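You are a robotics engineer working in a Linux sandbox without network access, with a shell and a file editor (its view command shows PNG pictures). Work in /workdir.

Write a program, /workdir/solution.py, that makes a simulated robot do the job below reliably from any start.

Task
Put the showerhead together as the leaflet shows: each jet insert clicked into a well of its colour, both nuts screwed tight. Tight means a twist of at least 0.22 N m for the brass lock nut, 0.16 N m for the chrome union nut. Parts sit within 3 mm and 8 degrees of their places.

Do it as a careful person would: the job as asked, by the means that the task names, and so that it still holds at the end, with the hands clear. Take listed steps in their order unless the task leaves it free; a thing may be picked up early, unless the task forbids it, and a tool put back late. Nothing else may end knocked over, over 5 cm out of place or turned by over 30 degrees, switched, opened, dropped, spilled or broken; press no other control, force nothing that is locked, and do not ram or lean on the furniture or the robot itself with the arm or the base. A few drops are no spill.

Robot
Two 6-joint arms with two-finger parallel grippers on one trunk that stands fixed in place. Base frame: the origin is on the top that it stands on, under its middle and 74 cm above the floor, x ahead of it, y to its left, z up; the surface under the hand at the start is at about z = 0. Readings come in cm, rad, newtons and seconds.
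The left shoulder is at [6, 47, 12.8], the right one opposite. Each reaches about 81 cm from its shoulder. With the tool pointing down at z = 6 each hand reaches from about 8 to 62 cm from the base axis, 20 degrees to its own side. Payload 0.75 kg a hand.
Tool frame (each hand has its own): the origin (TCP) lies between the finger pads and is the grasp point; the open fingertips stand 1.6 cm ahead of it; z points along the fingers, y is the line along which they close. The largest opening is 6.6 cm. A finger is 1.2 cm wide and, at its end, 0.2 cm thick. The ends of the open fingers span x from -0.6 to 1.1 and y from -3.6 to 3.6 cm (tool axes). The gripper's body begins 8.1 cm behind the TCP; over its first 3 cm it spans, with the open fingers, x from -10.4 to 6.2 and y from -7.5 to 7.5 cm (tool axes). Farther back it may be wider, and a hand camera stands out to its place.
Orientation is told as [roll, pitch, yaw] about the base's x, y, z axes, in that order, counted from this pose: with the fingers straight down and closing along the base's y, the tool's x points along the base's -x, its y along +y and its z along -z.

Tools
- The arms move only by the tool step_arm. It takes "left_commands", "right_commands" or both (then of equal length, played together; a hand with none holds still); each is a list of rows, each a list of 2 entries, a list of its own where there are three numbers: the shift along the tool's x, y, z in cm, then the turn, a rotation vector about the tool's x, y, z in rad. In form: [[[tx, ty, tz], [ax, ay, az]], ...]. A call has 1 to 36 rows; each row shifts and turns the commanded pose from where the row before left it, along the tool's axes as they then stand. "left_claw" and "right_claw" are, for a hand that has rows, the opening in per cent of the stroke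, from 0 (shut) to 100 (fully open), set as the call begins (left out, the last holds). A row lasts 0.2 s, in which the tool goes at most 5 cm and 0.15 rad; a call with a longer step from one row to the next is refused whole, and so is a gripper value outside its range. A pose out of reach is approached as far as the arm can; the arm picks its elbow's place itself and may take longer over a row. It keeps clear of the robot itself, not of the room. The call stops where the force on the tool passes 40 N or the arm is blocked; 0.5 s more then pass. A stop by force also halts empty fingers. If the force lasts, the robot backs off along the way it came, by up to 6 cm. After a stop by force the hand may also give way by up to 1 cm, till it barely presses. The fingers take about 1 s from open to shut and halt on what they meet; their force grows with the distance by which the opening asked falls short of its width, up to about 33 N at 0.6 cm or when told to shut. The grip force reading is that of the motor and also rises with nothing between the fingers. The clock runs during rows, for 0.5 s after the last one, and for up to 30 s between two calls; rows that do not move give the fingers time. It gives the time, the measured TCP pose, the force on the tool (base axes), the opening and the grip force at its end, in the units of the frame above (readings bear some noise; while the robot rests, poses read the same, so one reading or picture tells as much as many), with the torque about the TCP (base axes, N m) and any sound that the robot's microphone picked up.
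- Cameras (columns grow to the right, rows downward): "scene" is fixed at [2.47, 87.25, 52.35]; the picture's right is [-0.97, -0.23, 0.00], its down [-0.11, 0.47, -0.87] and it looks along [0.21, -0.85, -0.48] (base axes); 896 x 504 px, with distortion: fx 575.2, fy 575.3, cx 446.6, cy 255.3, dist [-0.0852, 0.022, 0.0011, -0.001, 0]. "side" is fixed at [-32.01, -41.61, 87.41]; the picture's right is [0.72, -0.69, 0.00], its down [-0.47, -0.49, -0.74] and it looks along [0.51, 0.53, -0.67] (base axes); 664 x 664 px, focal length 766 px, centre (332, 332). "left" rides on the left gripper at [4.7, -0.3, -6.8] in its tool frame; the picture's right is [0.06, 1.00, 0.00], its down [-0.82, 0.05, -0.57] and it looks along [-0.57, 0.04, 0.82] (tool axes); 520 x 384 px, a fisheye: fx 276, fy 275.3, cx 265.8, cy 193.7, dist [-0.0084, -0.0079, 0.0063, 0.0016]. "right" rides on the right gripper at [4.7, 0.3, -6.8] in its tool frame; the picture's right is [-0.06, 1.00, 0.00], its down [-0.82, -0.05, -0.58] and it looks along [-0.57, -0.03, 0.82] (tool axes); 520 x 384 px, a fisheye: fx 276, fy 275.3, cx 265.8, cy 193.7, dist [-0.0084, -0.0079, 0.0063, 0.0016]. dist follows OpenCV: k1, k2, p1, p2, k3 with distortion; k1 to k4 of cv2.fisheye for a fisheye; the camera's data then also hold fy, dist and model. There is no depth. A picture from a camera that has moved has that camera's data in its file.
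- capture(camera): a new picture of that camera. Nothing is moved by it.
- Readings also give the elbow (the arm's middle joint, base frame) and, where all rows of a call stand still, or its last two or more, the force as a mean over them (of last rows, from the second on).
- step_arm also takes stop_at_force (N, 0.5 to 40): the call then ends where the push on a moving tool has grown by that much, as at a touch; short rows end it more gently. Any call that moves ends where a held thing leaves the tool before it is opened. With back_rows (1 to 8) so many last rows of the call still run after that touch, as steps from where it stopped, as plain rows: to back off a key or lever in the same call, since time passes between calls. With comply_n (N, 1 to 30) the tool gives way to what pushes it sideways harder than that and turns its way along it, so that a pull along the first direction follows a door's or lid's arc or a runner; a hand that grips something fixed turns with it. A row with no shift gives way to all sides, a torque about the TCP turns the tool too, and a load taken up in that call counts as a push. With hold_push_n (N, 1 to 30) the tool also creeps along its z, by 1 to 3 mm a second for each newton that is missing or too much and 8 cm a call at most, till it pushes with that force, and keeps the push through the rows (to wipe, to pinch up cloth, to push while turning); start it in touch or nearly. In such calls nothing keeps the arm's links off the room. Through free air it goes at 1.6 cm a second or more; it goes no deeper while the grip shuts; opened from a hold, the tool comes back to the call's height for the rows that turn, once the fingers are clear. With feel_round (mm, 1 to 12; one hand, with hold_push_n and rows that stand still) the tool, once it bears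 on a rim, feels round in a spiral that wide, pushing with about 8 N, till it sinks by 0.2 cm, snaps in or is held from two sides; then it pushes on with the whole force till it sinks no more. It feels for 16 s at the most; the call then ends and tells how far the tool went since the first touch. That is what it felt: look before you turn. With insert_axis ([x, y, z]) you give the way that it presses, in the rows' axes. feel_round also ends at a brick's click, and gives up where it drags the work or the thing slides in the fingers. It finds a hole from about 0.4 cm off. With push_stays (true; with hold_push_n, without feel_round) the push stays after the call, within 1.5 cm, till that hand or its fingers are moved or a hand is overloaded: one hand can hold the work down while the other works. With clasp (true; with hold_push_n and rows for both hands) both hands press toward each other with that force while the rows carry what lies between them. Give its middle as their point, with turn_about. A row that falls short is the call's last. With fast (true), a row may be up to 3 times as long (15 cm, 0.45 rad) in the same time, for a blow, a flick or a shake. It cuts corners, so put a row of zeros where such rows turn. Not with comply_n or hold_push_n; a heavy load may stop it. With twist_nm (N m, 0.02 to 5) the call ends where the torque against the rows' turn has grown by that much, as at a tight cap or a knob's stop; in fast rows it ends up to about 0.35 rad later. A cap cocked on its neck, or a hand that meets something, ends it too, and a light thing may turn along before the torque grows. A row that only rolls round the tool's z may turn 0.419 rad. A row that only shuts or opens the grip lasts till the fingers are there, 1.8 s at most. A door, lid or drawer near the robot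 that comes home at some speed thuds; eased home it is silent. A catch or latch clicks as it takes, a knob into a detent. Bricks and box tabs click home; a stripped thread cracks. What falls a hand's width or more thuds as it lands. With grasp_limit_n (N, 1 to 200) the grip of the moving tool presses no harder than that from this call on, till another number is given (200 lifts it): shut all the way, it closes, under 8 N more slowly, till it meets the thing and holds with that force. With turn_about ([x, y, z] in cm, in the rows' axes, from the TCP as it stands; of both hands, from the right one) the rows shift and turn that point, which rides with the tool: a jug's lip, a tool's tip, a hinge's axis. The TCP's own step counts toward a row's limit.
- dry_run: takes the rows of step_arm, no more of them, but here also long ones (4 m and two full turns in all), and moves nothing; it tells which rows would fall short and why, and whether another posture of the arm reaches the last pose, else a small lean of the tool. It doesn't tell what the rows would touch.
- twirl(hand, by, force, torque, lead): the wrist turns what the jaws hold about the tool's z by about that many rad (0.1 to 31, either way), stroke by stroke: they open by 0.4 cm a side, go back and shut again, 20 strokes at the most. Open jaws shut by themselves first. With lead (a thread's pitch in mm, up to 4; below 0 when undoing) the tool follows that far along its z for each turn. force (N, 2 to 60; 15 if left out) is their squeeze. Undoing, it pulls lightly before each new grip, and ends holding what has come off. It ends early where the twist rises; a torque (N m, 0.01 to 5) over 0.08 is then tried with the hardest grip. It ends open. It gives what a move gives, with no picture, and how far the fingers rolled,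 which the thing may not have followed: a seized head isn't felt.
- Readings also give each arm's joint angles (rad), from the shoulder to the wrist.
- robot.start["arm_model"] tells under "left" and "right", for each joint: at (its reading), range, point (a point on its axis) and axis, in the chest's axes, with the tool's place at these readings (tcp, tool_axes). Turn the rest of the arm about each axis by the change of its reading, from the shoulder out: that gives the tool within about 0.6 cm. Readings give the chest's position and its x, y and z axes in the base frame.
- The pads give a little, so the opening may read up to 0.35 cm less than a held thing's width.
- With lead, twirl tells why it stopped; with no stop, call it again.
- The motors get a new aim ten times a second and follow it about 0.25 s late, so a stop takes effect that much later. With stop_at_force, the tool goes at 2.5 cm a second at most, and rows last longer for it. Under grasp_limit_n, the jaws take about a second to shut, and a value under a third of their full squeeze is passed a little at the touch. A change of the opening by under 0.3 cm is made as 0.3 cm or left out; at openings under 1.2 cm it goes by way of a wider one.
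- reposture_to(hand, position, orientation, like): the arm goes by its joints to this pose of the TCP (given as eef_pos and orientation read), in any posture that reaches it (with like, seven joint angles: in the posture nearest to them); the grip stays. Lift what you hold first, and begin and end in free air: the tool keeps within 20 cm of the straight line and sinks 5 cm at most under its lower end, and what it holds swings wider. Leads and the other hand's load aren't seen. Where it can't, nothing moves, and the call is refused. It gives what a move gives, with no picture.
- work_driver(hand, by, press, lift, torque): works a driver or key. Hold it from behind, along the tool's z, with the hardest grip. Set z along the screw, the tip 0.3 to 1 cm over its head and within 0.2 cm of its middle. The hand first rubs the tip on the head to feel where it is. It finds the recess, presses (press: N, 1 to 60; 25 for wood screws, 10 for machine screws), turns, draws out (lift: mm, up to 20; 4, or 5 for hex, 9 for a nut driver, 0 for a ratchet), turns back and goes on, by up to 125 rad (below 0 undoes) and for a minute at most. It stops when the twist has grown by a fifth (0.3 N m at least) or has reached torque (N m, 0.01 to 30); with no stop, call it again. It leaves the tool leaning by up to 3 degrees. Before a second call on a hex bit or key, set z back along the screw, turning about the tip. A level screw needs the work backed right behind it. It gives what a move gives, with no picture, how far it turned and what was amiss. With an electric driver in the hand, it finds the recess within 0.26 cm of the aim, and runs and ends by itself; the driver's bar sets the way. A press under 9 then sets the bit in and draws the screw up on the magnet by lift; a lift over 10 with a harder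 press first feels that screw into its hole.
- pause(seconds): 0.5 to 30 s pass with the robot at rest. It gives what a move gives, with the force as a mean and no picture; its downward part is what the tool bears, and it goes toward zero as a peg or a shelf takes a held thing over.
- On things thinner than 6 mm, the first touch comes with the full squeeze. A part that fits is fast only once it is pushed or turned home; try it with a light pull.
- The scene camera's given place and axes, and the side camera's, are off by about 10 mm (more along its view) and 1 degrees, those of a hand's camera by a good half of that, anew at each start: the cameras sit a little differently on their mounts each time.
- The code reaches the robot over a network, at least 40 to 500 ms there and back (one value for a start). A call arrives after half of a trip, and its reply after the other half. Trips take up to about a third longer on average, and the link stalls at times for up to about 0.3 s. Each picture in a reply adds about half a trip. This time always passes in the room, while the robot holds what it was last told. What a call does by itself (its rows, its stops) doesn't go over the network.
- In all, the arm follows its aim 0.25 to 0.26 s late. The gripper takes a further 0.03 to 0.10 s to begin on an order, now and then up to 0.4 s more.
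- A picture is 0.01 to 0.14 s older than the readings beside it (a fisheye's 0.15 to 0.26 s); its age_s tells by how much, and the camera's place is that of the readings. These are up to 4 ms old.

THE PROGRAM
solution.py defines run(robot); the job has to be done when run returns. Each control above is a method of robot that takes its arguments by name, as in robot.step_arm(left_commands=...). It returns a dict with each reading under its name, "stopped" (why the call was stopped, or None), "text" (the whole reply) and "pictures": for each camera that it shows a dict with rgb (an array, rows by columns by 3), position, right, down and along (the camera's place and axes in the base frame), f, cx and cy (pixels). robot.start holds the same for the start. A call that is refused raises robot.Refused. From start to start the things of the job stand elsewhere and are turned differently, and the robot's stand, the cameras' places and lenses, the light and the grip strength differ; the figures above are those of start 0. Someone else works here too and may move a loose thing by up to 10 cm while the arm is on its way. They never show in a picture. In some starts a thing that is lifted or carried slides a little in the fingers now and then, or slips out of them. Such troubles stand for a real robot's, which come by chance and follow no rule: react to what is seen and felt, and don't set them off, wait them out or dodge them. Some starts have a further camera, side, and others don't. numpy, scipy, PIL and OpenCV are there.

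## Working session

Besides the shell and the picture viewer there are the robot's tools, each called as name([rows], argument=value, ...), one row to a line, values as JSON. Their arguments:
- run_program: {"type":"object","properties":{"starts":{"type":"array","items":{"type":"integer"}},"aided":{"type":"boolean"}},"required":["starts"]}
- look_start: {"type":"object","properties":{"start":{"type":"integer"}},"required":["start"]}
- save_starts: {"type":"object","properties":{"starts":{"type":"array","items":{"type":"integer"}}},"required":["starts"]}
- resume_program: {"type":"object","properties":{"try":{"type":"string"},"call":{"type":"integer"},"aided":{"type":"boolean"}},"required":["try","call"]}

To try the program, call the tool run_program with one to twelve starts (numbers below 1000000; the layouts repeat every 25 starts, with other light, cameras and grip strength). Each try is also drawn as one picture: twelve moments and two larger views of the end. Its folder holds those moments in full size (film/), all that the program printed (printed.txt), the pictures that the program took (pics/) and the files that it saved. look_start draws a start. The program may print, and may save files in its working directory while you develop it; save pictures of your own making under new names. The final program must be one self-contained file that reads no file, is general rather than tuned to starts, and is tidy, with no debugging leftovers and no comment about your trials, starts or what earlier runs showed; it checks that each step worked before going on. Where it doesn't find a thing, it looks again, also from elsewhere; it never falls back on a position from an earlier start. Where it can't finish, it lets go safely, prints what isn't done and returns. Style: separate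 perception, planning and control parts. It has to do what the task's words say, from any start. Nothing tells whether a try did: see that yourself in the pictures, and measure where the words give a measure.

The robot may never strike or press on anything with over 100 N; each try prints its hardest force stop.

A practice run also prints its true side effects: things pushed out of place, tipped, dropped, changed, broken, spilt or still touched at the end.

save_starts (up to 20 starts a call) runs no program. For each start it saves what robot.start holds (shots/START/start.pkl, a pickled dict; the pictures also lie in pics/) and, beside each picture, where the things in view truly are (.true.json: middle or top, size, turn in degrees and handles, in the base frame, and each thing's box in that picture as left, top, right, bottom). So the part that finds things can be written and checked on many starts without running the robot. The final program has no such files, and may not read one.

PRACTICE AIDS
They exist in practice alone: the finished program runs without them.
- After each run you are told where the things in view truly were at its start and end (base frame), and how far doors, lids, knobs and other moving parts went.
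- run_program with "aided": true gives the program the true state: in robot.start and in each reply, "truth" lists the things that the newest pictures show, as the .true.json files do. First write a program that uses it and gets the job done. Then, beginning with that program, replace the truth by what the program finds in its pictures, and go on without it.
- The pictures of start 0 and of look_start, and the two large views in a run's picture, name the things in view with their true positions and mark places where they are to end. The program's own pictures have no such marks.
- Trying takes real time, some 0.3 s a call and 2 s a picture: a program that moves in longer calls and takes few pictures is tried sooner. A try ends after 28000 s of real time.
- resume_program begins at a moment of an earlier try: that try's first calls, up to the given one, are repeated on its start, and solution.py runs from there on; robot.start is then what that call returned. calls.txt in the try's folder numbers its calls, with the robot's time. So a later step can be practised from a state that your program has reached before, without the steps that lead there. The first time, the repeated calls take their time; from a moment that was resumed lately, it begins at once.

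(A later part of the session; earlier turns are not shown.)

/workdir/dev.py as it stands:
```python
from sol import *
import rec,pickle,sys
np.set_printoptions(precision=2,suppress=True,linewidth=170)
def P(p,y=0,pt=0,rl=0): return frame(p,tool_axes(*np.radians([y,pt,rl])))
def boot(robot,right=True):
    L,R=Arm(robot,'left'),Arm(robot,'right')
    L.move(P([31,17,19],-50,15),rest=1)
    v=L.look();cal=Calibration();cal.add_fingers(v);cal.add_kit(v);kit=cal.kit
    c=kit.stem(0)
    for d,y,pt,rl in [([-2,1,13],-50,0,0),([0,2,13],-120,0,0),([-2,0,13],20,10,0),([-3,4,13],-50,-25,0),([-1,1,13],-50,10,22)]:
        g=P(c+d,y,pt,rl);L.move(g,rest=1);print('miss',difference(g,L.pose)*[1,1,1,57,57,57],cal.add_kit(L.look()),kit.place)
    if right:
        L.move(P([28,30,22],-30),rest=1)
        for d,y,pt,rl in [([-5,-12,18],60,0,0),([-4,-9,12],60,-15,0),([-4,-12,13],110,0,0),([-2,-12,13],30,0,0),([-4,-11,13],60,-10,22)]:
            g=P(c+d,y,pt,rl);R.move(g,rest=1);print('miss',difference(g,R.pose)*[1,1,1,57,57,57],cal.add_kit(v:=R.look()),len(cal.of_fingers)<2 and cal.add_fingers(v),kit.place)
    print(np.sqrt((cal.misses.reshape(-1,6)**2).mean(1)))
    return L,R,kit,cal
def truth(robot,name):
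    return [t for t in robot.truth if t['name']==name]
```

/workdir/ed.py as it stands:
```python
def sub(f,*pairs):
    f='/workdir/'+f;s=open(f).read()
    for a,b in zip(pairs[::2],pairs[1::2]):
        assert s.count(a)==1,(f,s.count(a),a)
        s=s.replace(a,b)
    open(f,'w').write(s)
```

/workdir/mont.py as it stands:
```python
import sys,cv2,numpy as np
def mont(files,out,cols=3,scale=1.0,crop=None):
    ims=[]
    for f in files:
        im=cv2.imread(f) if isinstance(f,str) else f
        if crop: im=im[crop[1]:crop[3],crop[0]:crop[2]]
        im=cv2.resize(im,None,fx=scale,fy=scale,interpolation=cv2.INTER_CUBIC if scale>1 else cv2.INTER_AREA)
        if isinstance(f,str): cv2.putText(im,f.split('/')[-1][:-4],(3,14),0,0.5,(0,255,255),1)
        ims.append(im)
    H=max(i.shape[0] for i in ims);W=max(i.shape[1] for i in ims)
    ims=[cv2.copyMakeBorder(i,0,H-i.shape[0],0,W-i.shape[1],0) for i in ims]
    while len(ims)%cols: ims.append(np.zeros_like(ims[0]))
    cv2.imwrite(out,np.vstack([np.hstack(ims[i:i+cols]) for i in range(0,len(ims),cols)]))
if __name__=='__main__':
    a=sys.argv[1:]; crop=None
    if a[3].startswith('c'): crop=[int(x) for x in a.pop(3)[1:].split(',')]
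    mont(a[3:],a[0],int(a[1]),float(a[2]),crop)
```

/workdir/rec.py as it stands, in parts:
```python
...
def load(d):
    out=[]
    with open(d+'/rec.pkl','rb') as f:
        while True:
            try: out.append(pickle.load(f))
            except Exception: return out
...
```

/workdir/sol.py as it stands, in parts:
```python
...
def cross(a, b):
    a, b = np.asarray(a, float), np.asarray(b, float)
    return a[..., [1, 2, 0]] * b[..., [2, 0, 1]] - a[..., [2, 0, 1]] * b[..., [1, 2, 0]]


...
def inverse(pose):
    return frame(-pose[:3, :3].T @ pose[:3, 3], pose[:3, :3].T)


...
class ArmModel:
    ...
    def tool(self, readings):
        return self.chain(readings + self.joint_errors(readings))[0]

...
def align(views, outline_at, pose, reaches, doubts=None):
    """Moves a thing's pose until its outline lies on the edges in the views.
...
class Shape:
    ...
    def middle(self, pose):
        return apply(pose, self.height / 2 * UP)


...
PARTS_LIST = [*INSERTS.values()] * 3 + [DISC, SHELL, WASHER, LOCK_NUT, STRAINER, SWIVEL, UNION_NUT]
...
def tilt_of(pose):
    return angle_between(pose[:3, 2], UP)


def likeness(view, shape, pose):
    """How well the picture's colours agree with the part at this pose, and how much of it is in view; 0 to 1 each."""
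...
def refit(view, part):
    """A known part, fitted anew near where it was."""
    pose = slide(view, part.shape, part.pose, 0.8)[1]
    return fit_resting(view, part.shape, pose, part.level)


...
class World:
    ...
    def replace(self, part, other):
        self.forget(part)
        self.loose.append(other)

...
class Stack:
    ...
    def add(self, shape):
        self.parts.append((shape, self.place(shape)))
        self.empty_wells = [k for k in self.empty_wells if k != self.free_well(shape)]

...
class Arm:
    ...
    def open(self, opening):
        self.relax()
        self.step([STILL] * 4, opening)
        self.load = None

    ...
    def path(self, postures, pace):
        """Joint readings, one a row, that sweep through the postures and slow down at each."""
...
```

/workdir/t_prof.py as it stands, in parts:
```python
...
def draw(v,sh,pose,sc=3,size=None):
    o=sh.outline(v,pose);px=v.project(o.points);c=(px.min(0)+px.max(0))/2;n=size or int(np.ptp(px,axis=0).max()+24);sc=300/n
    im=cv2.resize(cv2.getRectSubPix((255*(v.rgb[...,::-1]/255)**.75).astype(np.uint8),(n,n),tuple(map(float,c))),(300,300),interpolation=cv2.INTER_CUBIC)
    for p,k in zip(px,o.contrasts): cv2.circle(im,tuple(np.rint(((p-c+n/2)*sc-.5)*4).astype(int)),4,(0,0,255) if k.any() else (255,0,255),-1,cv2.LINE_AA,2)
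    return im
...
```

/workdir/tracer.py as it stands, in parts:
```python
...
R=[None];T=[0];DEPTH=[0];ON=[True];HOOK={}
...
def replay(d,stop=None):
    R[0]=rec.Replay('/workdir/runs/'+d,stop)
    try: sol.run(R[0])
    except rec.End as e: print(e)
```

```bash
cd /workdir; awk '/take <spreader/{p=1} p' runs/017_start5/out.txt | grep -v 'next_look\|inspect' | cut -c1-175 | sed 's/  */ /g' | head -170
```

```text
[307 t585] take <spreader disc [37.64 37.07 1.74] t0 h126 s0.92 d29 err[-0.26 0.27 -0.06] T0><grasp c0.0 L slant-0 tilt0 yaw-17>
[316 t615] shut -> tip[37.68 37.12 1.61] F[ 0.41 -0.05 0.67] o3.21 snaps6
[319 t615] fit_held -> [ 0.27 -0. 2.36] sl0.1 => [0.24 0. 2.4 ] sl0.5 share0.87 err[-0.24 0.17 -0.01] T0
[319 t615] mount spreader disc P[33.83 10.25 3.37]
[321 t615] fit_held -> [0.24 0. 2.4 ] sl0.5 => [ 0.24 -0. 2.4 ] sl0.5 share0.80 err[-0.15 0.13 -0.03] T1
[334 t650] lower -> True foot[33.9 10.19 3.24] F[ 0.35 0.82 11.43] o3.21 snaps6
[335 t650] fit_held -> [ 0.24 -0. 2.4 ] sl0.5 => [ 0.25 -0. 2.4 ] sl1.2 share0.64 err[-0.22 0.14 -0.03] T0
[343 t650] sight -> <fit [33.79 10.26 3.28] t0.1 share0.70> err[-0.21 0.16 -0.02] T0
[343 t650] measure -> True [33.86 10.21 -0.01] yaw0.3
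[343 t650] take <back shell [ 39.12 -11.35 3.25] t1 h12 s0.72 d23 err[ 1.42 -6.85 -0.05] T0><grasp c4.2 R slant-0 tilt1 yaw47>
[346 t650] take <back shell [37.65 -4.37 3.18] t0 h53 s0.73 d15 err[-0.05 0.13 -0.12] T0><grasp c4.1 R slant-0 tilt0 yaw53>
[352 t686] shut -> tip[37.56 -4.43 4.99] F[ 0.45 0.41 -0.09] o4.08
[355 t686] fit_held -> [ 0.24 -0. 5.47] sl-0.1 => [0.15 0.04 5.64] sl-0.9 share0.65 err[-0.07 0.13 0.01] T1
[355 t686] put_down foot[37.5 -4.34 3.86] F[-0.1 -0.2 -1.5] o4.08
[357 t686] fit_held -> [0.15 0.04 5.64] sl-0.9 => [0.17 0.01 5.63] sl-0.9 share0.64 err[-0.07 0.06 0.01] T1
[362 t703] lower -> True foot[25.14 -4.36 0.92] F[-2.17 -3.31 13.51] o4.08
[366 t709] take <back shell [25.09 -4.39 3.25] t0 h0 s0.56 d38 err[-0.11 0.01 -0.05] T0><grasp c0.0 L slant-0 tilt0 yaw-70>
[379 t736] shut -> tip[25.04 -4.05 4.94] F[ 1.33 -2.74 0.11] o4.08 snaps6
[382 t736] fit_held -> [0.24 0. 5.57] sl0.1 => [0.14 0.12 5.63] sl-0.1 share0.68 err[-0.2 0.21 0.05] T1
[382 t736] mount back shell P[33.86 10.21 1.99]
[384 t736] fit_held -> [0.14 0.12 5.63] sl-0.1 => [0.14 0.12 5.61] sl-0.1 share0.75 err[-0.21 0.14 0.03] T0
[388 t751] settle -> [-0.03 -0.05 -0.14]
[395 t766] lower -> True foot[33.85 10.17 1.97] F[-1.35 1.08 9.21] o4.08 snaps6
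[396 t766] fit_held -> [0.14 0.12 5.61] sl-0.1 => [-0.06 0.12 5.8 ] sl0.7 share0.50 err[-0.05 0.02 -0.12] T0
[404 t766] sight -> <fit [33.78 10.22 1.96] t0.1 share0.58> err[-0.22 0.22 -0.09] T0
[404 t766] measure -> True [33.88 10.2 0. ] yaw0.3
[404 t766] take <rubber washer [41.54 22.78 1.24] t0 h-91 s0.66 d28 err[ 0.04 0.28 -0.86] T0><grasp c0.2 L slant-0 tilt0 yaw-34>
[409 t791] settle -> [ 0.06 -0.01 0.14]
[410 t794] shut -> tip[41.13 22.8 1.61] F[-0.04 0.1 1.37] o3.25 snaps6
[413 t794] fit_held -> [ 0.2 -0. 1.61] sl-0.1 => [0.02 0.01 1.58] sl-0.7 share0.72 err[-0.13 0.11 -0.17] T2
[413 t794] mount rubber washer P[33.88 10.2 6.7 ]
[415 t794] fit_held -> [0.02 0.01 1.58] sl-0.7 => [0.03 0.01 1.58] sl-0.1 share0.71 err[-0.18 0.1 -0.09] T3
[424 t819] lower -> True foot[33.93 10.11 6.68] F[-1.41 1.57 12.86] o3.25 snaps6
[425 t819] fit_held -> [0.03 0.01 1.58] sl-0.1 => [0.11 0.01 1.48] sl-0.9 share0.46 err[-0.19 0.23 -0.03] T0
[433 t819] sight -> <fit [33.82 10.25 6.64] t1.6 share0.65> err[-0.19 0.16 -0.1 ] T0
[433 t819] measure -> True [33.86 10.22 0.01] yaw0.3
[433 t819] take <brass lock nut [12.12 23.04 1.13] t0 h-116 s0.79 d34 err[-0.28 -0.06 -0.17] T0><grasp c0.0 L slant-0 tilt0 yaw-76>
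[439 t847] shut -> tip[12.13 23.08 0.47] F[-0.2 1.42 -0.1 ] o3.61 snaps6
[442 t847] fit_held -> [ 0.25 -0. 2.17] sl0.1 => [0.27 0. 2.2 ] sl1.0 share0.62 err[-0.15 0.03 -0.11] T0
[442 t847] mount brass lock nut P[33.86 10.22 7.51]
[444 t847] fit_held -> [0.27 0. 2.2 ] sl1.0 => [0.29 0.01 2.18] sl1.7 share0.65 err[-0.15 0.14 -0.12] T1
[449 t864] settle -> [-0.03 -0.01 0.13]
[454 t873] lower -> True foot[34. 10.17 7.47] F[0.36 0.19 9.22] o3.61 snaps6
[455 t873] fit_held -> [0.29 0.01 2.18] sl1.7 => [0.29 0.01 2.19] sl3.3 share0.61 err[-0.07 0.05 -0.09] T0
[459 t873] sight -> <fit [33.84 10.29 7.54] t1.3 share0.64> err[-0.15 0.21 -0.06] T0
[462 t887] shut -> tip[33.95 9.87 8.05] F[ 1.05 -1.07 -0.04] o3.7 snaps6
[466 t900] turn_nut -> True [0.06 0.05 0.04 0.04] tip[34.4 9.94 7.93] F[-0.5 1.1 -0.3] o3.69 snaps6 j6 -2.40
[470 t900] sight -> <fit [34.01 10.05 7.44] t1.4 share0.70> err[-0.17 0.28 -0.16] T0
[472 t914] shut -> tip[34.07 9.68 8.08] F[-1.28 1.73 1. ] o3.67 snaps6
[476 t928] turn_nut -> True [0.06 0.05 0.06 0.05] tip[34.36 9.9 8. ] F[ 1.6 -3.2 -1.2] o3.67 snaps6 j6 -2.41
[480 t928] sight -> <fit [34.05 10.02 7.32] t1.4 share0.63> err[-0.16 0.25 -0.08] T0
[483 t944] shut -> tip[34.05 9.74 7.86] F[-0.91 1.38 1.76] o3.59 snaps6
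[487 t958] turn_nut -> True [0. 0.06 0.04 0.05] tip[34.33 10.03 7.76] F[ 0.3 -2.7 -0.6] o3.59 snaps6 j6 -2.41
[491 t958] sight -> <fit [34.04 10.14 7.2 ] t1.4 share0.69> err[-0.17 0.27 -0.1 ] T0
[495 t975] shut -> tip[34. 9.87 7.79] F[ 1.97 -2.26 -0.15] o3.63 snaps6
[499 t988] turn_nut -> True [0.03 0.06 0.06 0.06] tip[34.39 10.2 7.73] F[ 0.3 -1.6 0.7] o3.59 snaps6 j6 -2.40
[503 t988] sight -> <fit [34.14 10.23 7.22] t3.0 share0.42> err[-0.23 0.15 0.02] T0
[507 t1006] shut -> tip[34.08 10. 7.79] F[-1. 0.67 0.88] o3.63 snaps6
[508 t1009] step -> stopped in row 11 (left hand): the torque grew by the amount asked; the commanded pose is now the measured one tip[33.87 10.11 7.77] F[-0.9 1.6 -1.7] o
[508 t1009] turn_nut -> False [0.03 0.06 0.06 0.06] tip[33.87 10.11 7.77] F[-0.9 1.6 -1.7] o3.59 snaps6 j6 1.58
[512 t1009] sight -> <fit [33.95 10.31 7.07] t1.4 share0.64> err[-0.24 0.24 -0.13] T0
[516 t1021] shut -> tip[33.95 9.99 7.69] F[0.41 0.16 2.91] o3.69 snaps6
[520 t1024] tighten -> goal 0.36 got 0.36 tip[33.91 10. 7.69] F[ 0.9 -1.4 3.4] o3.69 snaps6 j6 2.30
[528 t1024] sight -> <fit [33.92 10.28 7.16] t1.0 share0.76> err[-0.16 0.19 -0.04] T0
[528 t1024] measure -> True [33.94 10.3 -0.02] yaw0.3
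[528 t1024] take <red strainer [21.86 28.79 1.58] t0 h-168 s0.87 d16 err[-0.14 0.19 -0.02] T0><grasp c0.0 L slant-0 tilt0 yaw-49>
[537 t1057] shut -> tip[21.68 28.83 1.38] F[0. 0.05 0.45] o1.22 snaps6
[540 t1057] fit_held -> [ 0.24 -0. 2.16] sl0.3 => [0.06 0. 2.24] sl4.5 share0.72 err[-0.13 0.09 -0.13] T0
[540 t1057] mount red strainer P[33.94 10.3 9.24]
[542 t1057] fit_held -> [0.06 0. 2.24] sl4.5 => [ 0.09 -0.01 2.37] sl13.0 share0.74 err[-0.02 -0.02 -0.33] T4
[550 t1084] lower -> True foot[34.06 10.13 9.12] F[ 1.8 -1.11 5.56] o1.22 snaps6
[551 t1084] fit_held -> [ 0.09 -0.01 2.37] sl13.0 => [ 0.17 -0. 2.34] sl29.8 share0.58 err[ 0.05 -0.14 -0.26] T8
[558 t1084] sight -> <fit [33.95 10.32 9.37] t1.8 share0.72> err[-0.18 0.12 0.06] T0
[558 t1084] measure -> True [33.96 10.29 -0.02] yaw0.3
[558 t1084] take <brass swivel [29.83 20.13 3.04] t0 h-161 s0.79 d24 err[-0.17 0.13 -0.06] T0><grasp c0.0 L slant-0 tilt0 yaw-48>
[564 t1109] shut -> tip[29.67 20.37 3.41] F[ 0.72 -0.98 3.21] o1.46 snaps6
[567 t1109] fit_held -> [0.22 0. 4.15] sl-0.1 => [0.04 0.02 4.19] sl0.5 share0.95 err[-0.17 0.19 -0.06] T0
[567 t1109] mount brass swivel P[33.96 10.29 9.43]
[569 t1109] fit_held -> [0.04 0.02 4.19] sl0.5 => [ 0.03 -0.02 4.19] sl0.5 share0.79 err[-0.21 0.11 -0.04] T1
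[576 t1130] lower -> True foot[34.05 10.21 9.51] F[ 1.01 -0.87 8.5 ] o1.46 snaps6
[577 t1130] fit_held -> [ 0.03 -0.02 4.19] sl0.5 => [0.03 0.02 4.17] sl0.2 share0.64 err[-0.15 0.18 -0.03] T1
[585 t1130] sight -> <fit [33.94 10.32 9.58] t0.4 share0.84> err[-0.15 0.13 -0.02] T0
[585 t1130] measure -> True [33.95 10.29 0.03] yaw0.3
[585 t1130] take <chrome union nut [22.25 48.53 1.56] t0 h-39 s0.81 d26 err[-0.25 0.13 -0.04] T0><grasp c1.8 L slant-0 tilt0 yaw95>
[586 t1150] step -> left hand out of reach, approached as far as the arm can: row 23 (row 23: the arm would meet the robot's body; short by 0.8 cm and 0.0 rad) tip[21.88 48.
[586 t1150] take TROUBLE the left arm was stopped on its way
chrome union nut: the left arm was stopped on its way
[586 t1150] take <chrome union nut [22.25 48.53 1.56] t0 h-39 s0.81 d26 err[-0.25 0.13 -0.04] T0><grasp c1.8 L slant-0 tilt0 yaw95>
[590 t1150] take <chrome union nut [22.27 48.55 1.6 ] t0 h-14 s0.82 d26 err[-0.23 0.15 -0. ] T0><grasp c2.0 L slant-0 tilt0 yaw95>
[594 t1150] take <chrome union nut [22.28 48.54 1.61] t0 h-49 s0.81 d27 err[-0.22 0.14 0.01] T0><grasp c2.0 L slant-0 tilt0 yaw95>
[597 t1182] step -> left hand out of reach, approached as far as the arm can: row 4 (row 4: the arm would meet the robot's body; short by 0.9 cm and 0.0 rad) tip[22.25 48.55
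[598 t1183] take -> FAILED
[598 t1183] take <chrome union nut [22.26 48.57 1.53] t0 h107 s0.56 d13 err[-0.24 0.17 -0.07] T0><grasp c3.7 L slant-20 tilt20 yaw-54>
[604 t1198] shut -> tip[22.14 48.64 1.09] F[ 0.78 -0.34 3.88] o3.67 snaps6
[607 t1198] fit_held -> [-0.26 0. 2.67] sl-20.1 => [-0.37 0.01 2.64] sl-20.9 share0.62 err[-0.16 0.16 -0.05] T0
[607 t1198] put_down foot[22.41 48.41 3.42] F[ 0.2 -0.2 -1.8] o3.67 snaps6
[609 t1198] fit_held -> [-0.37 0.01 2.64] sl-20.9 => [-0.31 0.02 2.62] sl-20.5 share0.60 err[-0.16 0.16 -0.04] T13
[614 t1214] lower -> False foot[31.19 44.92 0.32] F[-2.68 -0.38 1.91] o3.67 snaps6
[619 t1214] take <chrome union nut [31.18 44.86 1.58] t0 h-62 s0.78 d18 err[-0.22 0.16 -0.02] T0><grasp c0.1 L slant-0 tilt0 yaw-35>
[624 t1231] settle -> [ 0.06 -0.03 0.14]
[625 t1233] shut -> tip[31.01 44.92 1.04] F[-0.41 0.28 3.29] o3.69 snaps6
[628 t1233] fit_held -> [0.18 0. 2.66] sl0.0 => [-0.1 0. 2.81] sl-1.7 share0.56 err[-0.06 0.06 -0.18] T0
[628 t1233] mount chrome union nut P[33.94 10.29 9.73]
[630 t1233] fit_held -> [-0.1 0. 2.81] sl-1.7 => [0.08 0.02 2.71] sl0.2 share0.69 err[-0.16 0.15 -0.04] T2
[645 t1272] lower -> False foot[33.94 10.36 9.33] F[ 1.09 -0.35 0.5 ] o3.69 snaps6
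[646 t1272] fit_held -> [0.08 0.02 2.71] sl0.2 => [0.03 0.04 2.71] sl-1.4 share0.60 err[-0.12 0.17 -0.02] T2
[649 t1272] sight -> <fit [33.91 10.27 9.35] t0.6 share0.64> err[-0.2 0.19 0.05] T0
[651 t1283] shut -> tip[33.94 9.93 10.6 ] F[ 0.77 -0.67 -0.4 ] o3.57 snaps6
[654 t1294] step -> stopped in row 13 (left hand): the torque grew by the amount asked; the commanded pose is now the measured one tip[34.2 10.6 10.41] F[ 0.5 -0.3 -1.2] o
[654 t1294] turn_nut -> False [0.02 0.06] tip[34.2 10.6 10.41] F[ 0.5 -0.3 -1.2] o3.57 snaps6 j6 -1.23
[658 t1294] sight -> <fit [33.91 10.21 9.29] t0.2 share0.65> err[-0.18 0.11 -0.01] T0
[665 t1314] shut -> tip[33.95 9.93 10.53] F[-0.29 0.62 0.86] o3.59 snaps6
[701 t1342] tighten -> goal 0.26 got 0.10 tip[33.67 10.17 10.47] F[-1.1 1.6 2.1] o3.59 snaps6 j6 0.98
[705 t1342] sight -> <fit [33.94 10.21 9.26] t0.4 share0.69> err[-0.16 0.11 0.06] T0
[707 t1352] shut -> tip[33.95 9.88 10.45] F[ 2.07 -2.64 0.12] o3.69 snaps6
[711 t1365] turn_nut -> True [0.01 0.02 0.08 0.05] tip[34.38 10.07 10.31] F[ 3. -3.4 6.6] o3.69 snaps6 j6 -2.40
[716 t1365] sight -> <fit [33.93 10.13 9.13] t0.9 share0.61> err[-0.15 0.13 0.03] T0
[721 t1385] shut -> tip[33.95 9.82 10.31] F[-2.53 3.08 0.23] o3.63 snaps6
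[725 t1398] turn_nut -> True [0.05 0.03 0.05 0.03] tip[34.32 10.09 10.17] F[ 0.9 -2.1 -2.9] o3.59 snaps6 j6 -2.40
[729 t1398] sight -> <fit [33.89 10.15 9.03] t0.1 share0.65> err[-0.21 0.15 0.03] T0
[734 t1417] shut -> tip[33.86 9.88 10.23] F[ 1.72 -2.2 -0.19] o3.57 snaps6
[738 t1429] turn_nut -> True [0.05 0.03 0.05 0. ] tip[34.3 10.1 10.09] F[-1.1 -0.5 0.6] o3.57 snaps6 j6 -2.41
[742 t1429] sight -> <fit [33.86 10.16 8.89] t0.7 share0.65> err[-0.22 0.16 -0.01] T0
[744 t1444] shut -> tip[33.85 9.86 10.19] F[-1.32 2.38 -0.27] o3.61 snaps6
[745 t1446] step -> stopped in row 6 (left hand): the torque grew by the amount asked; the commanded pose is now the measured one tip[33.75 9.86 10.18] F[0.6 0.1 0.2] o3.59
[745 t1446] turn_nut -> False [0.05 0.03 0.05 0. ] tip[33.75 9.86 10.18] F[0.6 0.1 0.2] o3.59 snaps6 j6 2.05
[748 t1446] sight -> <fit [33.74 10.16 8.89] t1.3 share0.56> err[-0.23 0.15 -0.01] T0
[751 t1454] shut -> tip[33.85 9.87 10.02] F[ 2.9 -2.96 -0.01] o3.63 snaps6
[759 t1461] tighten -> goal 0.26 got 0.29 tip[33.71 9.91 10.06] F[ 2.5 -3.4 0. ] o3.61 snaps6 j6 2.13
[767 t1461] sight -> <fit [33.81 10.17 8.86] t0.9 share0.69> err[-0.17 0.18 -0.05] T0
[767 t1461] measure -> False [33.95 10.29 0.03] yaw0.3
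The showerhead is put together.
real 2866 cpu 43
```

View /workdir/runs/017_start5/film.png

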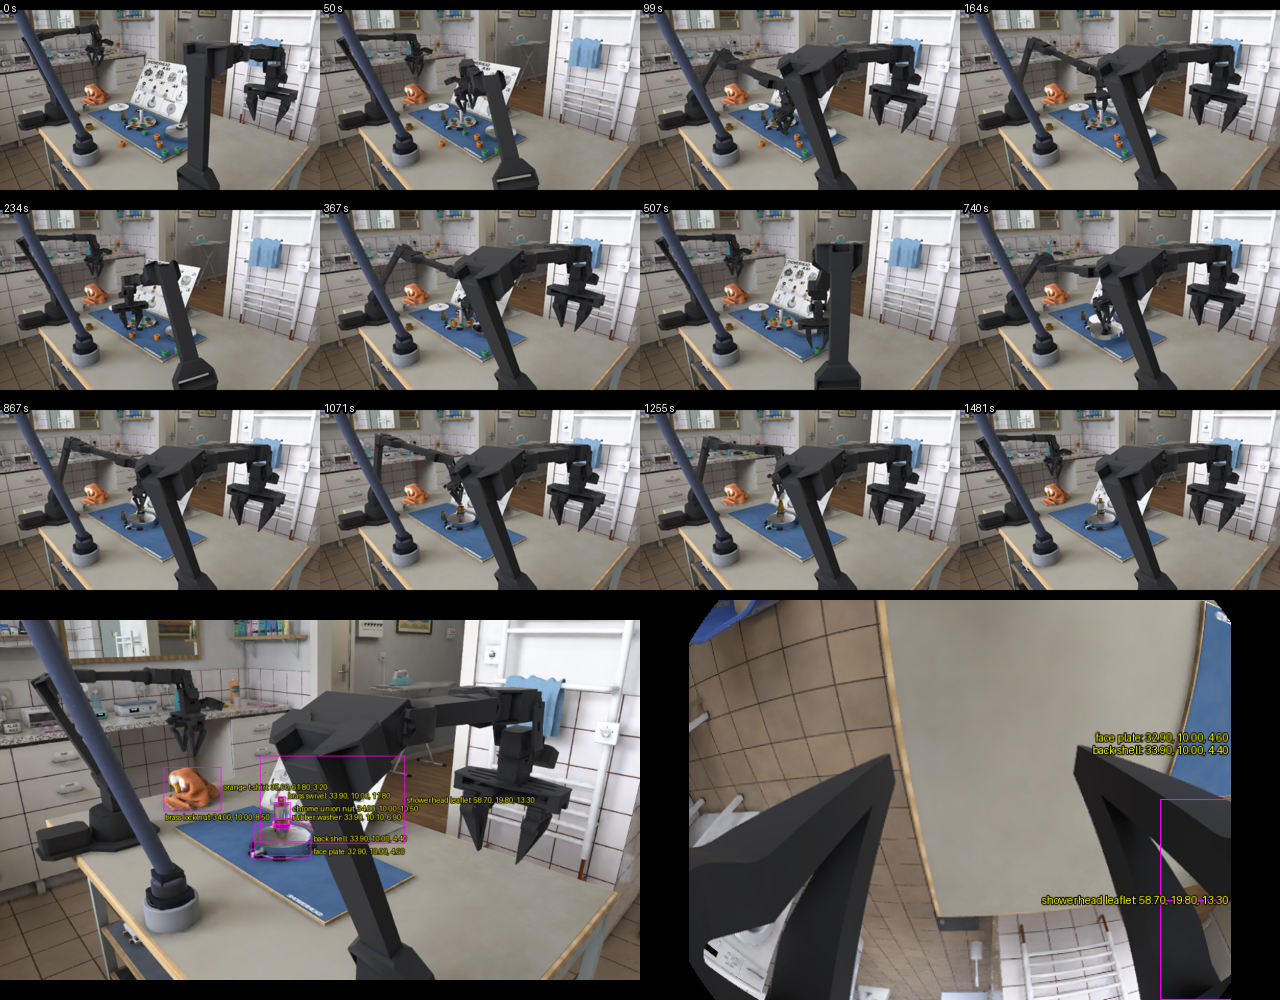

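```bash
cd /workdir; grep -v 'next_look\|inspect\|push ->\|measure -> True\| shut ->' runs/017_start19/out.txt | cut -c1-160 | sed 's/  */ /g' | awk '/take <spreader/{p=1} !p&&/sight|lower|TROUB|snap foot/{print} p&&!/turn_nut -> True/{print}' | head -120
```

```text
[61 t146] lower -> True foot[36.4 13.69 1.52] F[-0.13 0.32 11.38] o2.24
[63 t149] step -> heard: snap foot[36.36 13.74 1.43] F[ 2.14 -1.8 12.91] o2.24 snaps1
[71 t149] sight -> <fit [36.3 13.7 1.45] t0.4 share0.95> err[-0. -0. 0.] T0
[94 t219] lower -> True foot[29.8 9.99 1.58] F[0.6 0.2 5.62] o2.25 snaps1
[97 t224] step -> heard: snap foot[30.22 10.05 1.15] F[ 2.14 -1.84 18.58] o2.25 snaps2
[105 t224] sight -> <fit [29.78 9.97 1.49] t0.4 share0.90> err[-0.01 0.08 0.04] T0
[128 t293] lower -> False foot[38.42 9.93 1.59] F[-1.48 2.13 1.92] o2.25 snaps2
[130 t296] step -> heard: snap foot[38.39 10.01 1.44] F[ 2.76 -2.41 13.93] o2.25 snaps3
[138 t296] sight -> <fit [38.32 10.11 1.57] t1.4 share0.51> err[0. 0.09 0.12] T0
[154 t347] lower -> True foot[22.2 1.6 0.97] F[-1.14 -1.43 6.03] o2.25
[177 t398] lower -> True foot[31.9 13.71 1.56] F[0.01 1.14 7.51] o2.24 snaps3
[181 t404] step -> heard: snap foot[31.87 13.76 1.44] F[ 4.55 -4.28 26.69] o2.24 snaps4
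[189 t404] sight -> <fit [31.84 13.7 1.47] t0.1 share0.96> err[ 0.04 -0. 0.02] T0
[205 t454] lower -> True foot[22.1 1.63 0.95] F[0.28 0.22 8.28] o2.24
[228 t503] lower -> True foot[36.22 6.17 1.56] F[ 0.78 0.11 11.7 ] o2.25 snaps4
[230 t506] step -> heard: snap foot[36.38 5.96 1.15] F[ 1.95 -1.99 14.01] o2.25 snaps5
[238 t506] sight -> <fit [36.19 6.19 1.45] t0.7 share0.92> err[-0.03 -0.01 -0. ] T0
[257 t562] lower -> True foot[22.1 1.6 0.96] F[-0.44 -1.84 7. ] o2.24
[288 t622] lower -> True foot[31.9 6.1 1.95] F[-0.45 2.15 8.16] o2.25 snaps5
[290 t626] lower -> False foot[31.88 6.23 1.59] F[-4.26 6.87 3.45] o2.25 snaps5
[293 t631] step -> heard: snap foot[31.81 6.38 1.47] F[ 0.33 0.3 20.09] o2.25 snaps6
[301 t631] sight -> <fit [31.81 6.24 1.48] t1.4 share0.72> err[-0.01 -0.05 0.03] T0
[301 t631] take <spreader disc [40.56 33.68 1.81] t0 h-149 s0.93 d31 err[ 0.16 -0.02 0.01] T0><grasp c0.0 L slant-0 tilt0 yaw-21>
[310 t658] fit_held -> [0.24 0. 2.44] sl-0.2 => [ 0.18 -0. 2.41] sl-0.3 share0.89 err[ 0.12 0.01 -0.09] T0
[310 t658] mount spreader disc P[33.97 9.98 3.4 ]
[312 t658] fit_held -> [ 0.18 -0. 2.41] sl-0.3 => [ 0.17 -0.01 2.42] sl-0.3 share0.83 err[-0.05 0. 0.03] T1
[318 t678] settle -> [-0.02 0.01 0.14]
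[328 t701] lower -> True foot[34.01 9.95 3.33] F[0.15 2.02 9.2 ] o3.28 snaps6
[329 t701] fit_held -> [ 0.17 -0.01 2.42] sl-0.3 => [ 0.19 -0. 2.41] sl0.2 share0.70 err[-0.07 0.01 0.06] T0
[337 t701] sight -> <fit [33.96 9.93 3.36] t0.0 share0.69> err[-0.04 0.03 0.06] T0
[337 t701] take <back shell [ 38.97 -11.65 3.44] t0 h97 s0.78 d33 err[-0.23 -0.15 0.14] T0><grasp c4.2 R slant-0 tilt0 yaw47>
[346 t738] settle -> [0.04 0.02 0.13]
[350 t741] fit_held -> [ 0.21 -0. 5.32] sl-0.1 => [0.05 0.09 5.52] sl-0.9 share0.75 err[-0.16 0.01 0.17] T0
[350 t741] put_down foot[ 39.1 -11.33 4.51] F[ 0.6 1.1 -2.6] o4.0
[352 t741] fit_held -> [0.05 0.09 5.52] sl-0.9 => [0.05 0.09 5.53] sl-0.8 share0.71 err[-0.11 0.05 0.08] T1
[357 t759] lower -> True foot[24.76 -4.29 0.93] F[-0.32 0. 10.64] o3.99
[361 t766] take <back shell [25.05 -4.44 3.32] t0 h0 s0.56 d38 err[ 0.15 -0.04 0.02] T0><grasp c0.0 L slant-0 tilt0 yaw-70>
[373 t789] fit_held -> [0.25 0.01 5.56] sl0.3 => [0.05 0.02 5.4 ] sl-0.6 share0.71 err[-0.12 0.11 0.14] T1
[373 t789] mount back shell P[33.99 10. 2.07]
[375 t789] fit_held -> [0.05 0.02 5.4 ] sl-0.6 => [0.06 0.02 5.39] sl-0.6 share0.71 err[0.01 0.04 0.09] T1
[389 t826] lower -> True foot[34.09 9.93 2.06] F[0.22 0.64 8.48] o4.11 snaps6
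[390 t826] fit_held -> [0.06 0.02 5.39] sl-0.6 => [0.08 0.01 5.38] sl0.5 share0.54 err[ 0.01 -0.02 0.06] T0
[398 t826] sight -> <fit [33.99 9.87 1.98] t0.1 share0.59> err[-0.01 -0.03 -0.07] T0
[398 t826] take <rubber washer [42.02 22.15 1.3 ] t0 h140 s0.72 d34 err[ 0.52 -0.35 -0.8 ] T0><grasp c0.2 L slant-0 tilt0 yaw-35>
[408 t858] fit_held -> [0.17 0. 1.65] sl-0.2 => [ 0.13 -0. 1.7 ] sl-3.2 share0.69 err[ 0.11 -0.07 -0.1 ] T1
[408 t858] mount rubber washer P[34.03 9.92 6.75]
[410 t858] fit_held -> [ 0.13 -0. 1.7 ] sl-3.2 => [0.14 0. 1.69] sl-2.4 share0.71 err[-0.01 -0.06 -0.07] T4
[421 t887] lower -> True foot[34.08 9.99 6.66] F[0.83 0.68 7.1 ] o3.23 snaps6
[422 t887] fit_held -> [0.14 0. 1.69] sl-2.4 => [0.17 0.02 1.52] sl-6.2 share0.39 err[-0.01 -0.02 -0.01] T4
[430 t887] sight -> <fit [34. 9.94 6.7 ] t2.6 share0.63> err[-0.01 -0.05 -0.04] T0
[430 t887] take <brass lock nut [10.01 31.2 1.27] t0 h64 s0.76 d28 err[ 0.21 0.2 -0.03] T0><grasp c0.0 L slant-0 tilt0 yaw-76>
[441 t919] fit_held -> [ 0.24 -0. 2.25] sl0.3 => [0.38 0.01 2.3 ] sl1.6 share0.69 err[ 0.16 0.23 -0.14] T0
[441 t919] mount brass lock nut P[34.04 9.94 7.56]
[443 t919] fit_held -> [0.38 0.01 2.3 ] sl1.6 => [0.39 0. 2.28] sl1.6 share0.69 err[ 0.06 -0.04 -0.11] T1
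[446 t936] settle -> [ 0.02 -0. 0.14]
[450 t944] lower -> True foot[34.09 9.98 7.57] F[0.43 0.46 6.85] o3.66 snaps6
[451 t944] fit_held -> [0.39 0. 2.28] sl1.6 => [0.4 0.02 2.29] sl2.9 share0.75 err[ 0.04 -0.07 -0.04] T0
[455 t944] sight -> <fit [33.99 10.04 7.62] t1.5 share0.72> err[-0.03 0.07 0.02] T0
[467 t974] sight -> <fit [33.98 10.02 7.5 ] t1.5 share0.70> err[-0.03 0.05 0. ] T0
[481 t1009] sight -> <fit [34.01 10.01 7.38] t1.4 share0.72> err[ 0.01 0.04 -0.02] T0
[493 t1044] sight -> <fit [33.94 10.01 7.29] t1.4 share0.68> err[-0.05 0.04 -0.01] T0
[502 t1077] step -> stopped in row 13 (left hand): the torque grew by the amount asked; the commanded pose is now the measured one tip[34.43 9.98 7.75] F[-1
[502 t1077] turn_nut -> False [0.06 0.05 0.05 0.02] tip[34.43 9.98 7.75] F[-1. 1.2 -1.2] o3.7 snaps6 j6 -2.19
[506 t1077] sight -> <fit [34. 9.99 7.22] t1.0 share0.60> err[-0.01 0.01 0.02] T0
[516 t1101] tighten -> goal 0.36 got 0.36 tip[33.93 9.68 7.98] F[ 1.2 -1.7 0. ] o3.59 snaps6 j6 2.23
[524 t1101] sight -> <fit [34.01 9.97 7.19] t0.6 share0.76> err[ 0.02 -0.05 -0.01] T0
[524 t1101] take <red strainer [28.98 20.55 1.65] t0 h-10 s0.97 d26 err[0.08 0.05 0.05] T0><grasp c0.0 L slant-0 tilt0 yaw-49>
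[534 t1132] fit_held -> [0.32 0. 2.28] sl0.3 => [ 0.11 -0.01 2.38] sl4.8 share0.51 err[ 0.07 0.02 -0.09] T0
[534 t1132] mount red strainer P[34.02 9.95 9.27]
[536 t1132] fit_held -> [ 0.11 -0.01 2.38] sl4.8 => [ 0.12 -0.01 2.59] sl14.7 share0.61 err[ 0.07 -0.19 -0.33] T4
[544 t1161] lower -> True foot[34.15 9.81 9.14] F[ 2.6 -2.32 5.67] o1.21 snaps6
[545 t1161] fit_held -> [ 0.12 -0.01 2.59] sl14.7 => [ 0.05 -0.02 2.56] sl13.2 share0.51 err[ 0.17 -0.27 -0.21] T6
[553 t1161] sight -> <fit [33.95 9.98 9.45] t0.3 share0.80> err[ 0.05 -0.02 0.14] T0
[553 t1161] take <brass swivel [26.3 35.14 3.12] t0 h-25 s0.84 d25 err[0.2 0.14 0.02] T0><grasp c0.0 L slant-0 tilt0 yaw-30>
[562 t1190] fit_held -> [ 0.2 -0. 4.21] sl-0.2 => [0.05 0.02 4.26] sl-0.0 share0.96 err[ 0.12 0.17 -0.03] T1
[562 t1190] mount brass swivel P[34. 9.96 9.48]
[564 t1190] fit_held -> [0.05 0.02 4.26] sl-0.0 => [ 0.03 -0.01 4.25] sl-0.3 share0.73 err[-0.03 -0.03 0. ] T1
[571 t1214] lower -> True foot[34.11 10.01 9.62] F[ 0.8 -0.9 7.06] o1.45 snaps6
[572 t1214] fit_held -> [ 0.03 -0.01 4.25] sl-0.3 => [-0.59 -0. 4.62] sl-4.9 share0.61 err[ 0.3 -0.37 -0.33] T0
[580 t1214] sight -> <fit [34.03 10. 9.67] t0.6 share0.77> err[0.05 0.01 0.06] T0
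[580 t1214] take <chrome union nut [15.11 24.87 1.67] t1 h-57 s0.79 d17 err[0.11 0.27 0.07] T0><grasp c0.0 L slant-0 tilt1 yaw-68>
[589 t1243] fit_held -> [0.31 0. 2.84] sl-0.0 => [ 0.24 -0.02 2.88] sl-1.0 share0.52 err[ 0.07 0.15 -0.09] T0
[589 t1243] mount chrome union nut P[34.01 9.97 9.82]
[591 t1243] fit_held -> [ 0.24 -0.02 2.88] sl-1.0 => [ 0.37 -0.01 2.8 ] sl0.8 share0.67 err[-0.02 -0.04 0.06] T1
[602 t1276] lower -> True foot[34.11 9.84 11.18] F[ 0.97 -0.42 10.44] o3.67 snaps6
[606 t1284] lower -> False foot[34.05 10.01 9.32] F[ 3.37 -3.42 -1.39] o3.67 snaps6
[607 t1284] fit_held -> [ 0.37 -0.01 2.8 ] sl0.8 => [0.4 0.02 2.76] sl1.0 share0.65 err[-0.04 0.01 0.09] T0
[611 t1284] sight -> <fit [33.99 9.98 9.42] t0.4 share0.68> err[ 0. -0.02 0.12] T0
[623 t1313] sight -> <fit [33.97 9.98 9.31] t0.3 share0.71> err[-0.02 -0.01 0.11] T0
[633 t1343] sight -> <fit [33.95 10. 9.19] t0.5 share0.69> err[-0.04 -0.01 0.09] T0
[644 t1373] sight -> <fit [34. 9.95 9.01] t0.2 share0.61> err[-0. -0.05 0.01] T0
[651 t1402] step -> stopped in row 9 (left hand): the torque grew by the amount asked; the commanded pose is now the measured one tip[34.57 10.16 10.07] F[-0.
[651 t1402] turn_nut -> False [0.02 0.07 0.06 0.09] tip[34.57 10.16 10.07] F[-0.6 1.2 0.1] o3.59 snaps6 j6 -1.87
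[655 t1402] sight -> <fit [34.02 9.97 8.97] t1.0 share0.64> err[-0.05 -0.03 0.07] T0
[669 t1431] tighten -> goal 0.26 got 0.28 tip[34.01 9.62 10.17] F[-1.4 0.4 0.6] o3.58 snaps6 j6 2.10
[677 t1431] sight -> <fit [34.16 10.02 9. ] t1.0 share0.65> err[ 0.07 -0.01 0.1 ] T0
[677 t1431] measure -> False [34.01 9.97 0.12] yaw-0.5
The showerhead is put together.
real 2756 cpu 40
```

```bash
cd /workdir; cat > collect.py <<'EOF'
"""dev: replays runs (with the sol.py saved in the run folder if any) and pickles the views given to perception steps."""
import sys,os;d=sys.argv[1]
sys.path.insert(0,'/workdir')
import io,contextlib,pickle,copy
import tracer
from tracer import *
D={'held':[],'inspect':[],'sight':[]}
def T(sh): return [t for t in (R[0].truth or []) if t['name']==sh.name]
def lite(v):
    return v
HOOK['fit_held']=lambda r,v,sh,h:D['held'].append((R[0].n,v,sh.name,h,r,T(sh)))
HOOK['inspect']=lambda r,w,v,p:D['inspect'].append((R[0].n,v,p._replace(shape=p.shape.name),r and r._replace(shape=r.shape.name),T(p.shape)))
with contextlib.redirect_stdout(io.StringIO()) as o: replay(d)
print(o.getvalue()[-150:])
pickle.dump(D,open(f'/tmp/col_{d}.pkl','wb'));print({k:len(v) for k,v in D.items()})
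EOF
python3 collect.py 017_start5 & python3 collect.py 017_start19; wait; grep -A12 'take <chrome' runs/017_start5/out.txt | grep inspect | cut -c1-150; grep 'inspect -> <rubber' runs/017*/out.txt | cut -c1-190; python3 - <<'EOF'
import json,glob,collections
C=collections.defaultdict(set)
for s in range(25):
    for f in glob.glob(f'/workdir/shots/{s}/pics/*.true.json'):
        for t in json.load(open(f))['things']:
            if not any(k in t['name'] for k in('insert','nut','disc','shell','washer','strainer','swivel')): C[t['name']].add((s,*t['centre'],*t['size']))
for k,v in C.items(): print(k,len(v),sorted(v)[:4] if k in('face plate','blue work board') else sorted(v)[::3])
EOF
```

```text
.16 10.02  9.  ] t1.0 share0.65> err[ 0.07 -0.01  0.1 ] T0
[677 t1431]   measure -> False [34.01  9.97  0.12] yaw-0.5
The showerhead is put together.

{'held': 47, 'inspect': 18, 'sight': 0}
3.81 10.17  8.86] t0.9 share0.69> err[-0.17  0.18 -0.05] T0
[767 t1461]   measure -> False [33.95 10.29  0.03] yaw0.3
The showerhead is put together.

{'held': 51, 'inspect': 24, 'sight': 0}
[588 t1150]   inspect -> None
[592 t1150]   inspect -> None
[596 t1150]   inspect -> <chrome union nut [22.26 48.57  1.53] t0 h107 s0.56 d13 err[-0.24  0.17 -0.07] T0>
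[600 t1183]   inspect -> <chrome union nut [22.32 48.52  1.5 ] t0 h-101 s0.80 d13 err[-0.18  0.12 -0.1 ] T0>
[619 t1214]   inspect -> <chrome union nut [31.18 44.86  1.58] t0 h-62 s0.78 d18 err[-0.22  0.16 -0.02] T0>
[621 t1214]   inspect -> <chrome union nut [31.18 44.85  1.59] t0 h-1 s0.66 d13 err[-0.22  0.15 -0.01] T0>
runs/017_start19/out.txt:[400 t826]   inspect -> <rubber washer [41.56 22.42  2.01] t0 h-71 s0.68 d12 err[ 0.06 -0.08 -0.09] T0>
runs/017_start5/out.txt:[406 t766]   inspect -> <rubber washer [41.3  22.71  1.96] t0 h-47 s0.71 d12 err[-0.2   0.21 -0.14] T0>Traceback (most recent call last):
  File "<stdin>", line 6, in <module>
KeyError: 'size'
```

```bash
cd /workdir; python3 - <<'EOF'
import json,glob,collections
C=collections.defaultdict(dict)
for s in range(25):
    for f in glob.glob(f'/workdir/shots/{s}/pics/*.true.json'):
        for t in json.load(open(f))['things']:
            if not any(k in t['name'] for k in('insert','nut','disc','shell','washer','strainer','swivel')): C[t['name']][s]=tuple(t['centre'])
for k,v in C.items(): print(k,len(v),sorted(set(v.values())))
EOF
cat > /tmp/e1.py <<'EOF'
import sys;sys.path.insert(0,'/workdir')
from t_prof import *
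ALL={a.name:a for a in PARTS_LIST}
D=[pickle.load(open(f'/tmp/col_017_start{s}.pkl','rb')) for s in(5,19)]
ims=[]
for d in D:
    for n,v,nm,h,r,T in d['held']:
        if 'strainer' in nm: ims.append(draw(v,ALL[nm],v.tool@r[0],size=130))
for n,v,p,r,T in D[0]['inspect']:
    if 'union' in p.shape:
        sh=ALL[p.shape];a=refit(v,p._replace(shape=sh));ims.append(draw(v,sh,a.pose,size=130));f=align([v],sh.outline,a.pose,(2,));print(n,round(a.score,2),round(f.share,2),likeness(v,sh,a.pose),sh.middle(a.pose))
mont(ims,'v/a.png',6,.7)
EOF
python3 /tmp/e1.py
```

```text
orange t-shirt 22 [(30.6, 61.8, 3.2), (35.6, 61.8, 3.2)]
face plate 22 [(33.1, 10.0, 4.6)]
blue work board 22 [(33.0, 10.0, 1.1)]
showerhead leaflet 4 [(58.7, 19.8, 13.3), (60.1, 13.9, 13.3), (60.6, 2.6, 13.3), (60.8, 16.5, 13.3)]
588 0.36 0.71 (0.516883373260498, np.float64(1.0)) [22.24 48.62  1.53]
592 0.37 0.67 (0.53969407081604, np.float64(1.0)) [22.25 48.6   1.52]
596 0.5 0.77 (0.6558682918548584, np.float64(1.0)) [22.26 48.57  1.53]
600 0.8 0.87 (1.0, np.float64(1.0)) [22.32 48.52  1.5 ]
619 0.77 0.77 (1.0, np.float64(1.0)) [31.18 44.86  1.57]
621 0.65 0.86 (0.7601828575134277, np.float64(1.0)) [31.18 44.85  1.59]
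```

View /workdir/v/a.png

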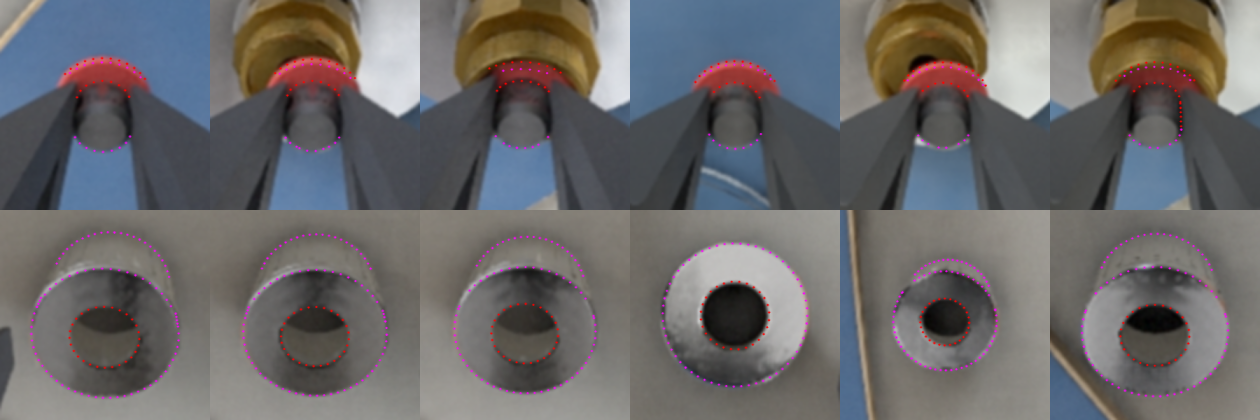

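```bash
cd /workdir; cat > /tmp/e2.py <<'EOF'
import sys;sys.path.insert(0,'/workdir')
from dev import *
import collections
ALL={a.name:a for a in PARTS_LIST}
D=[pickle.load(open(f'/tmp/col_017_start{s}.pkl','rb')) for s in(5,19)]
OFF=[np.array([-.18,.14,-.03]),np.array([.02,.02,0])]
def fh(view,shape,hold,sp,ss):
    def doubts(pose):
        now=inverse(view.tool)@pose;miss=shape.middle(now)-shape.middle(hold)*[1,0,1]
        return np.r_[miss/[sp[0],0.05,sp[1]],now[1,2]/.02,cross(now[:3,2],hold[:3,2])[1]/ss]
    f=align([view],shape.outline,view.tool@hold,(8,5,3,2,2),doubts);return inverse(view.tool)@f.pose,f.share
for sp,ss in (((.2,.2),.15),((.2,.2),.04),((.2,.2),.015),((.2,.08),.04),((.2,.08),.015),((.1,.05),.015)):
    E=collections.defaultdict(list)
    for d,off in zip(D,OFF):
        prev=None;k=0
        for n,v,nm,h,r,T in d['held']:
            sh=ALL[nm]
            if prev is None or not np.allclose(prev[0],h): cur=h;k=0
            else: k+=1
            new,share=fh(v,sh,cur,sp,ss);prev=(r[0] if k<2 else h,)
            if k<2:
                cur=new;P=v.tool@new;m=sh.middle(P);t=min(T,key=lambda t:np.linalg.norm(t['centre']-m));e=m-t['centre']-off
                E[nm.split()[-2 if 'nut' in nm else -1]].append((np.hypot(*e[:2]),abs(e[2]),abs(tilt_of(P)-t['tilt'])))
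    print(sp,ss,' '.join(f"{k[:4]}{np.array(v).max(0).round(2)}".replace('  ',' ') for k,v in E.items()))
EOF
python3 /tmp/e2.py
```

```text
(0.2, 0.2) 0.15 inse[0.28 0.18 0.63] disc[0.1 0.09 0.43] shel[0.18 0.17 0.82] wash[0.13 0.14 3.02] lock[0.25 0.14 0.88] stra[0.1 0.12 6.82] swiv[0.18 0.03 0.92] unio[0.14 0.15 1.35]
(0.2, 0.2) 0.04 inse[0.28 0.18 0.72] disc[0.1 0.09 0.43] shel[0.18 0.17 0.76] wash[0.12 0.14 2.88] lock[0.25 0.14 0.83] stra[0.1 0.11 2.45] swiv[0.18 0.03 0.89] unio[0.14 0.15 1.23]
(0.2, 0.2) 0.015 inse[0.28 0.18 0.68] disc[0.1 0.09 0.44] shel[0.18 0.17 0.67] wash[0.1 0.13 2.14] lock[0.25 0.14 0.46] stra[0.12 0.16 0.53] swiv[0.18 0.02 0.97] unio[0.15 0.13 1.04]
(0.2, 0.08) 0.04 inse[0.28 0.18 0.7 ] disc[0.1 0.09 0.44] shel[0.19 0.19 0.67] wash[0.11 0.15 2.68] lock[0.25 0.14 0.85] stra[0.1 0.07 2.42] swiv[0.18 0.01 0.83] unio[0.15 0.09 1.19]
(0.2, 0.08) 0.015 inse[0.28 0.18 0.69] disc[0.1 0.09 0.43] shel[0.19 0.19 0.66] wash[0.1 0.14 2.19] lock[0.25 0.13 0.44] stra[0.1 0.07 0.52] swiv[0.18 0.01 0.9 ] unio[0.15 0.07 1.05]
(0.1, 0.05) 0.015 inse[0.27 0.16 0.67] disc[0.1 0.09 0.44] shel[0.19 0.21 0.66] wash[0.1 0.14 2.21] lock[0.25 0.13 0.43] stra[0.1 0.06 0.45] swiv[0.18 0.03 0.82] unio[0.16 0.06 1.07]
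```

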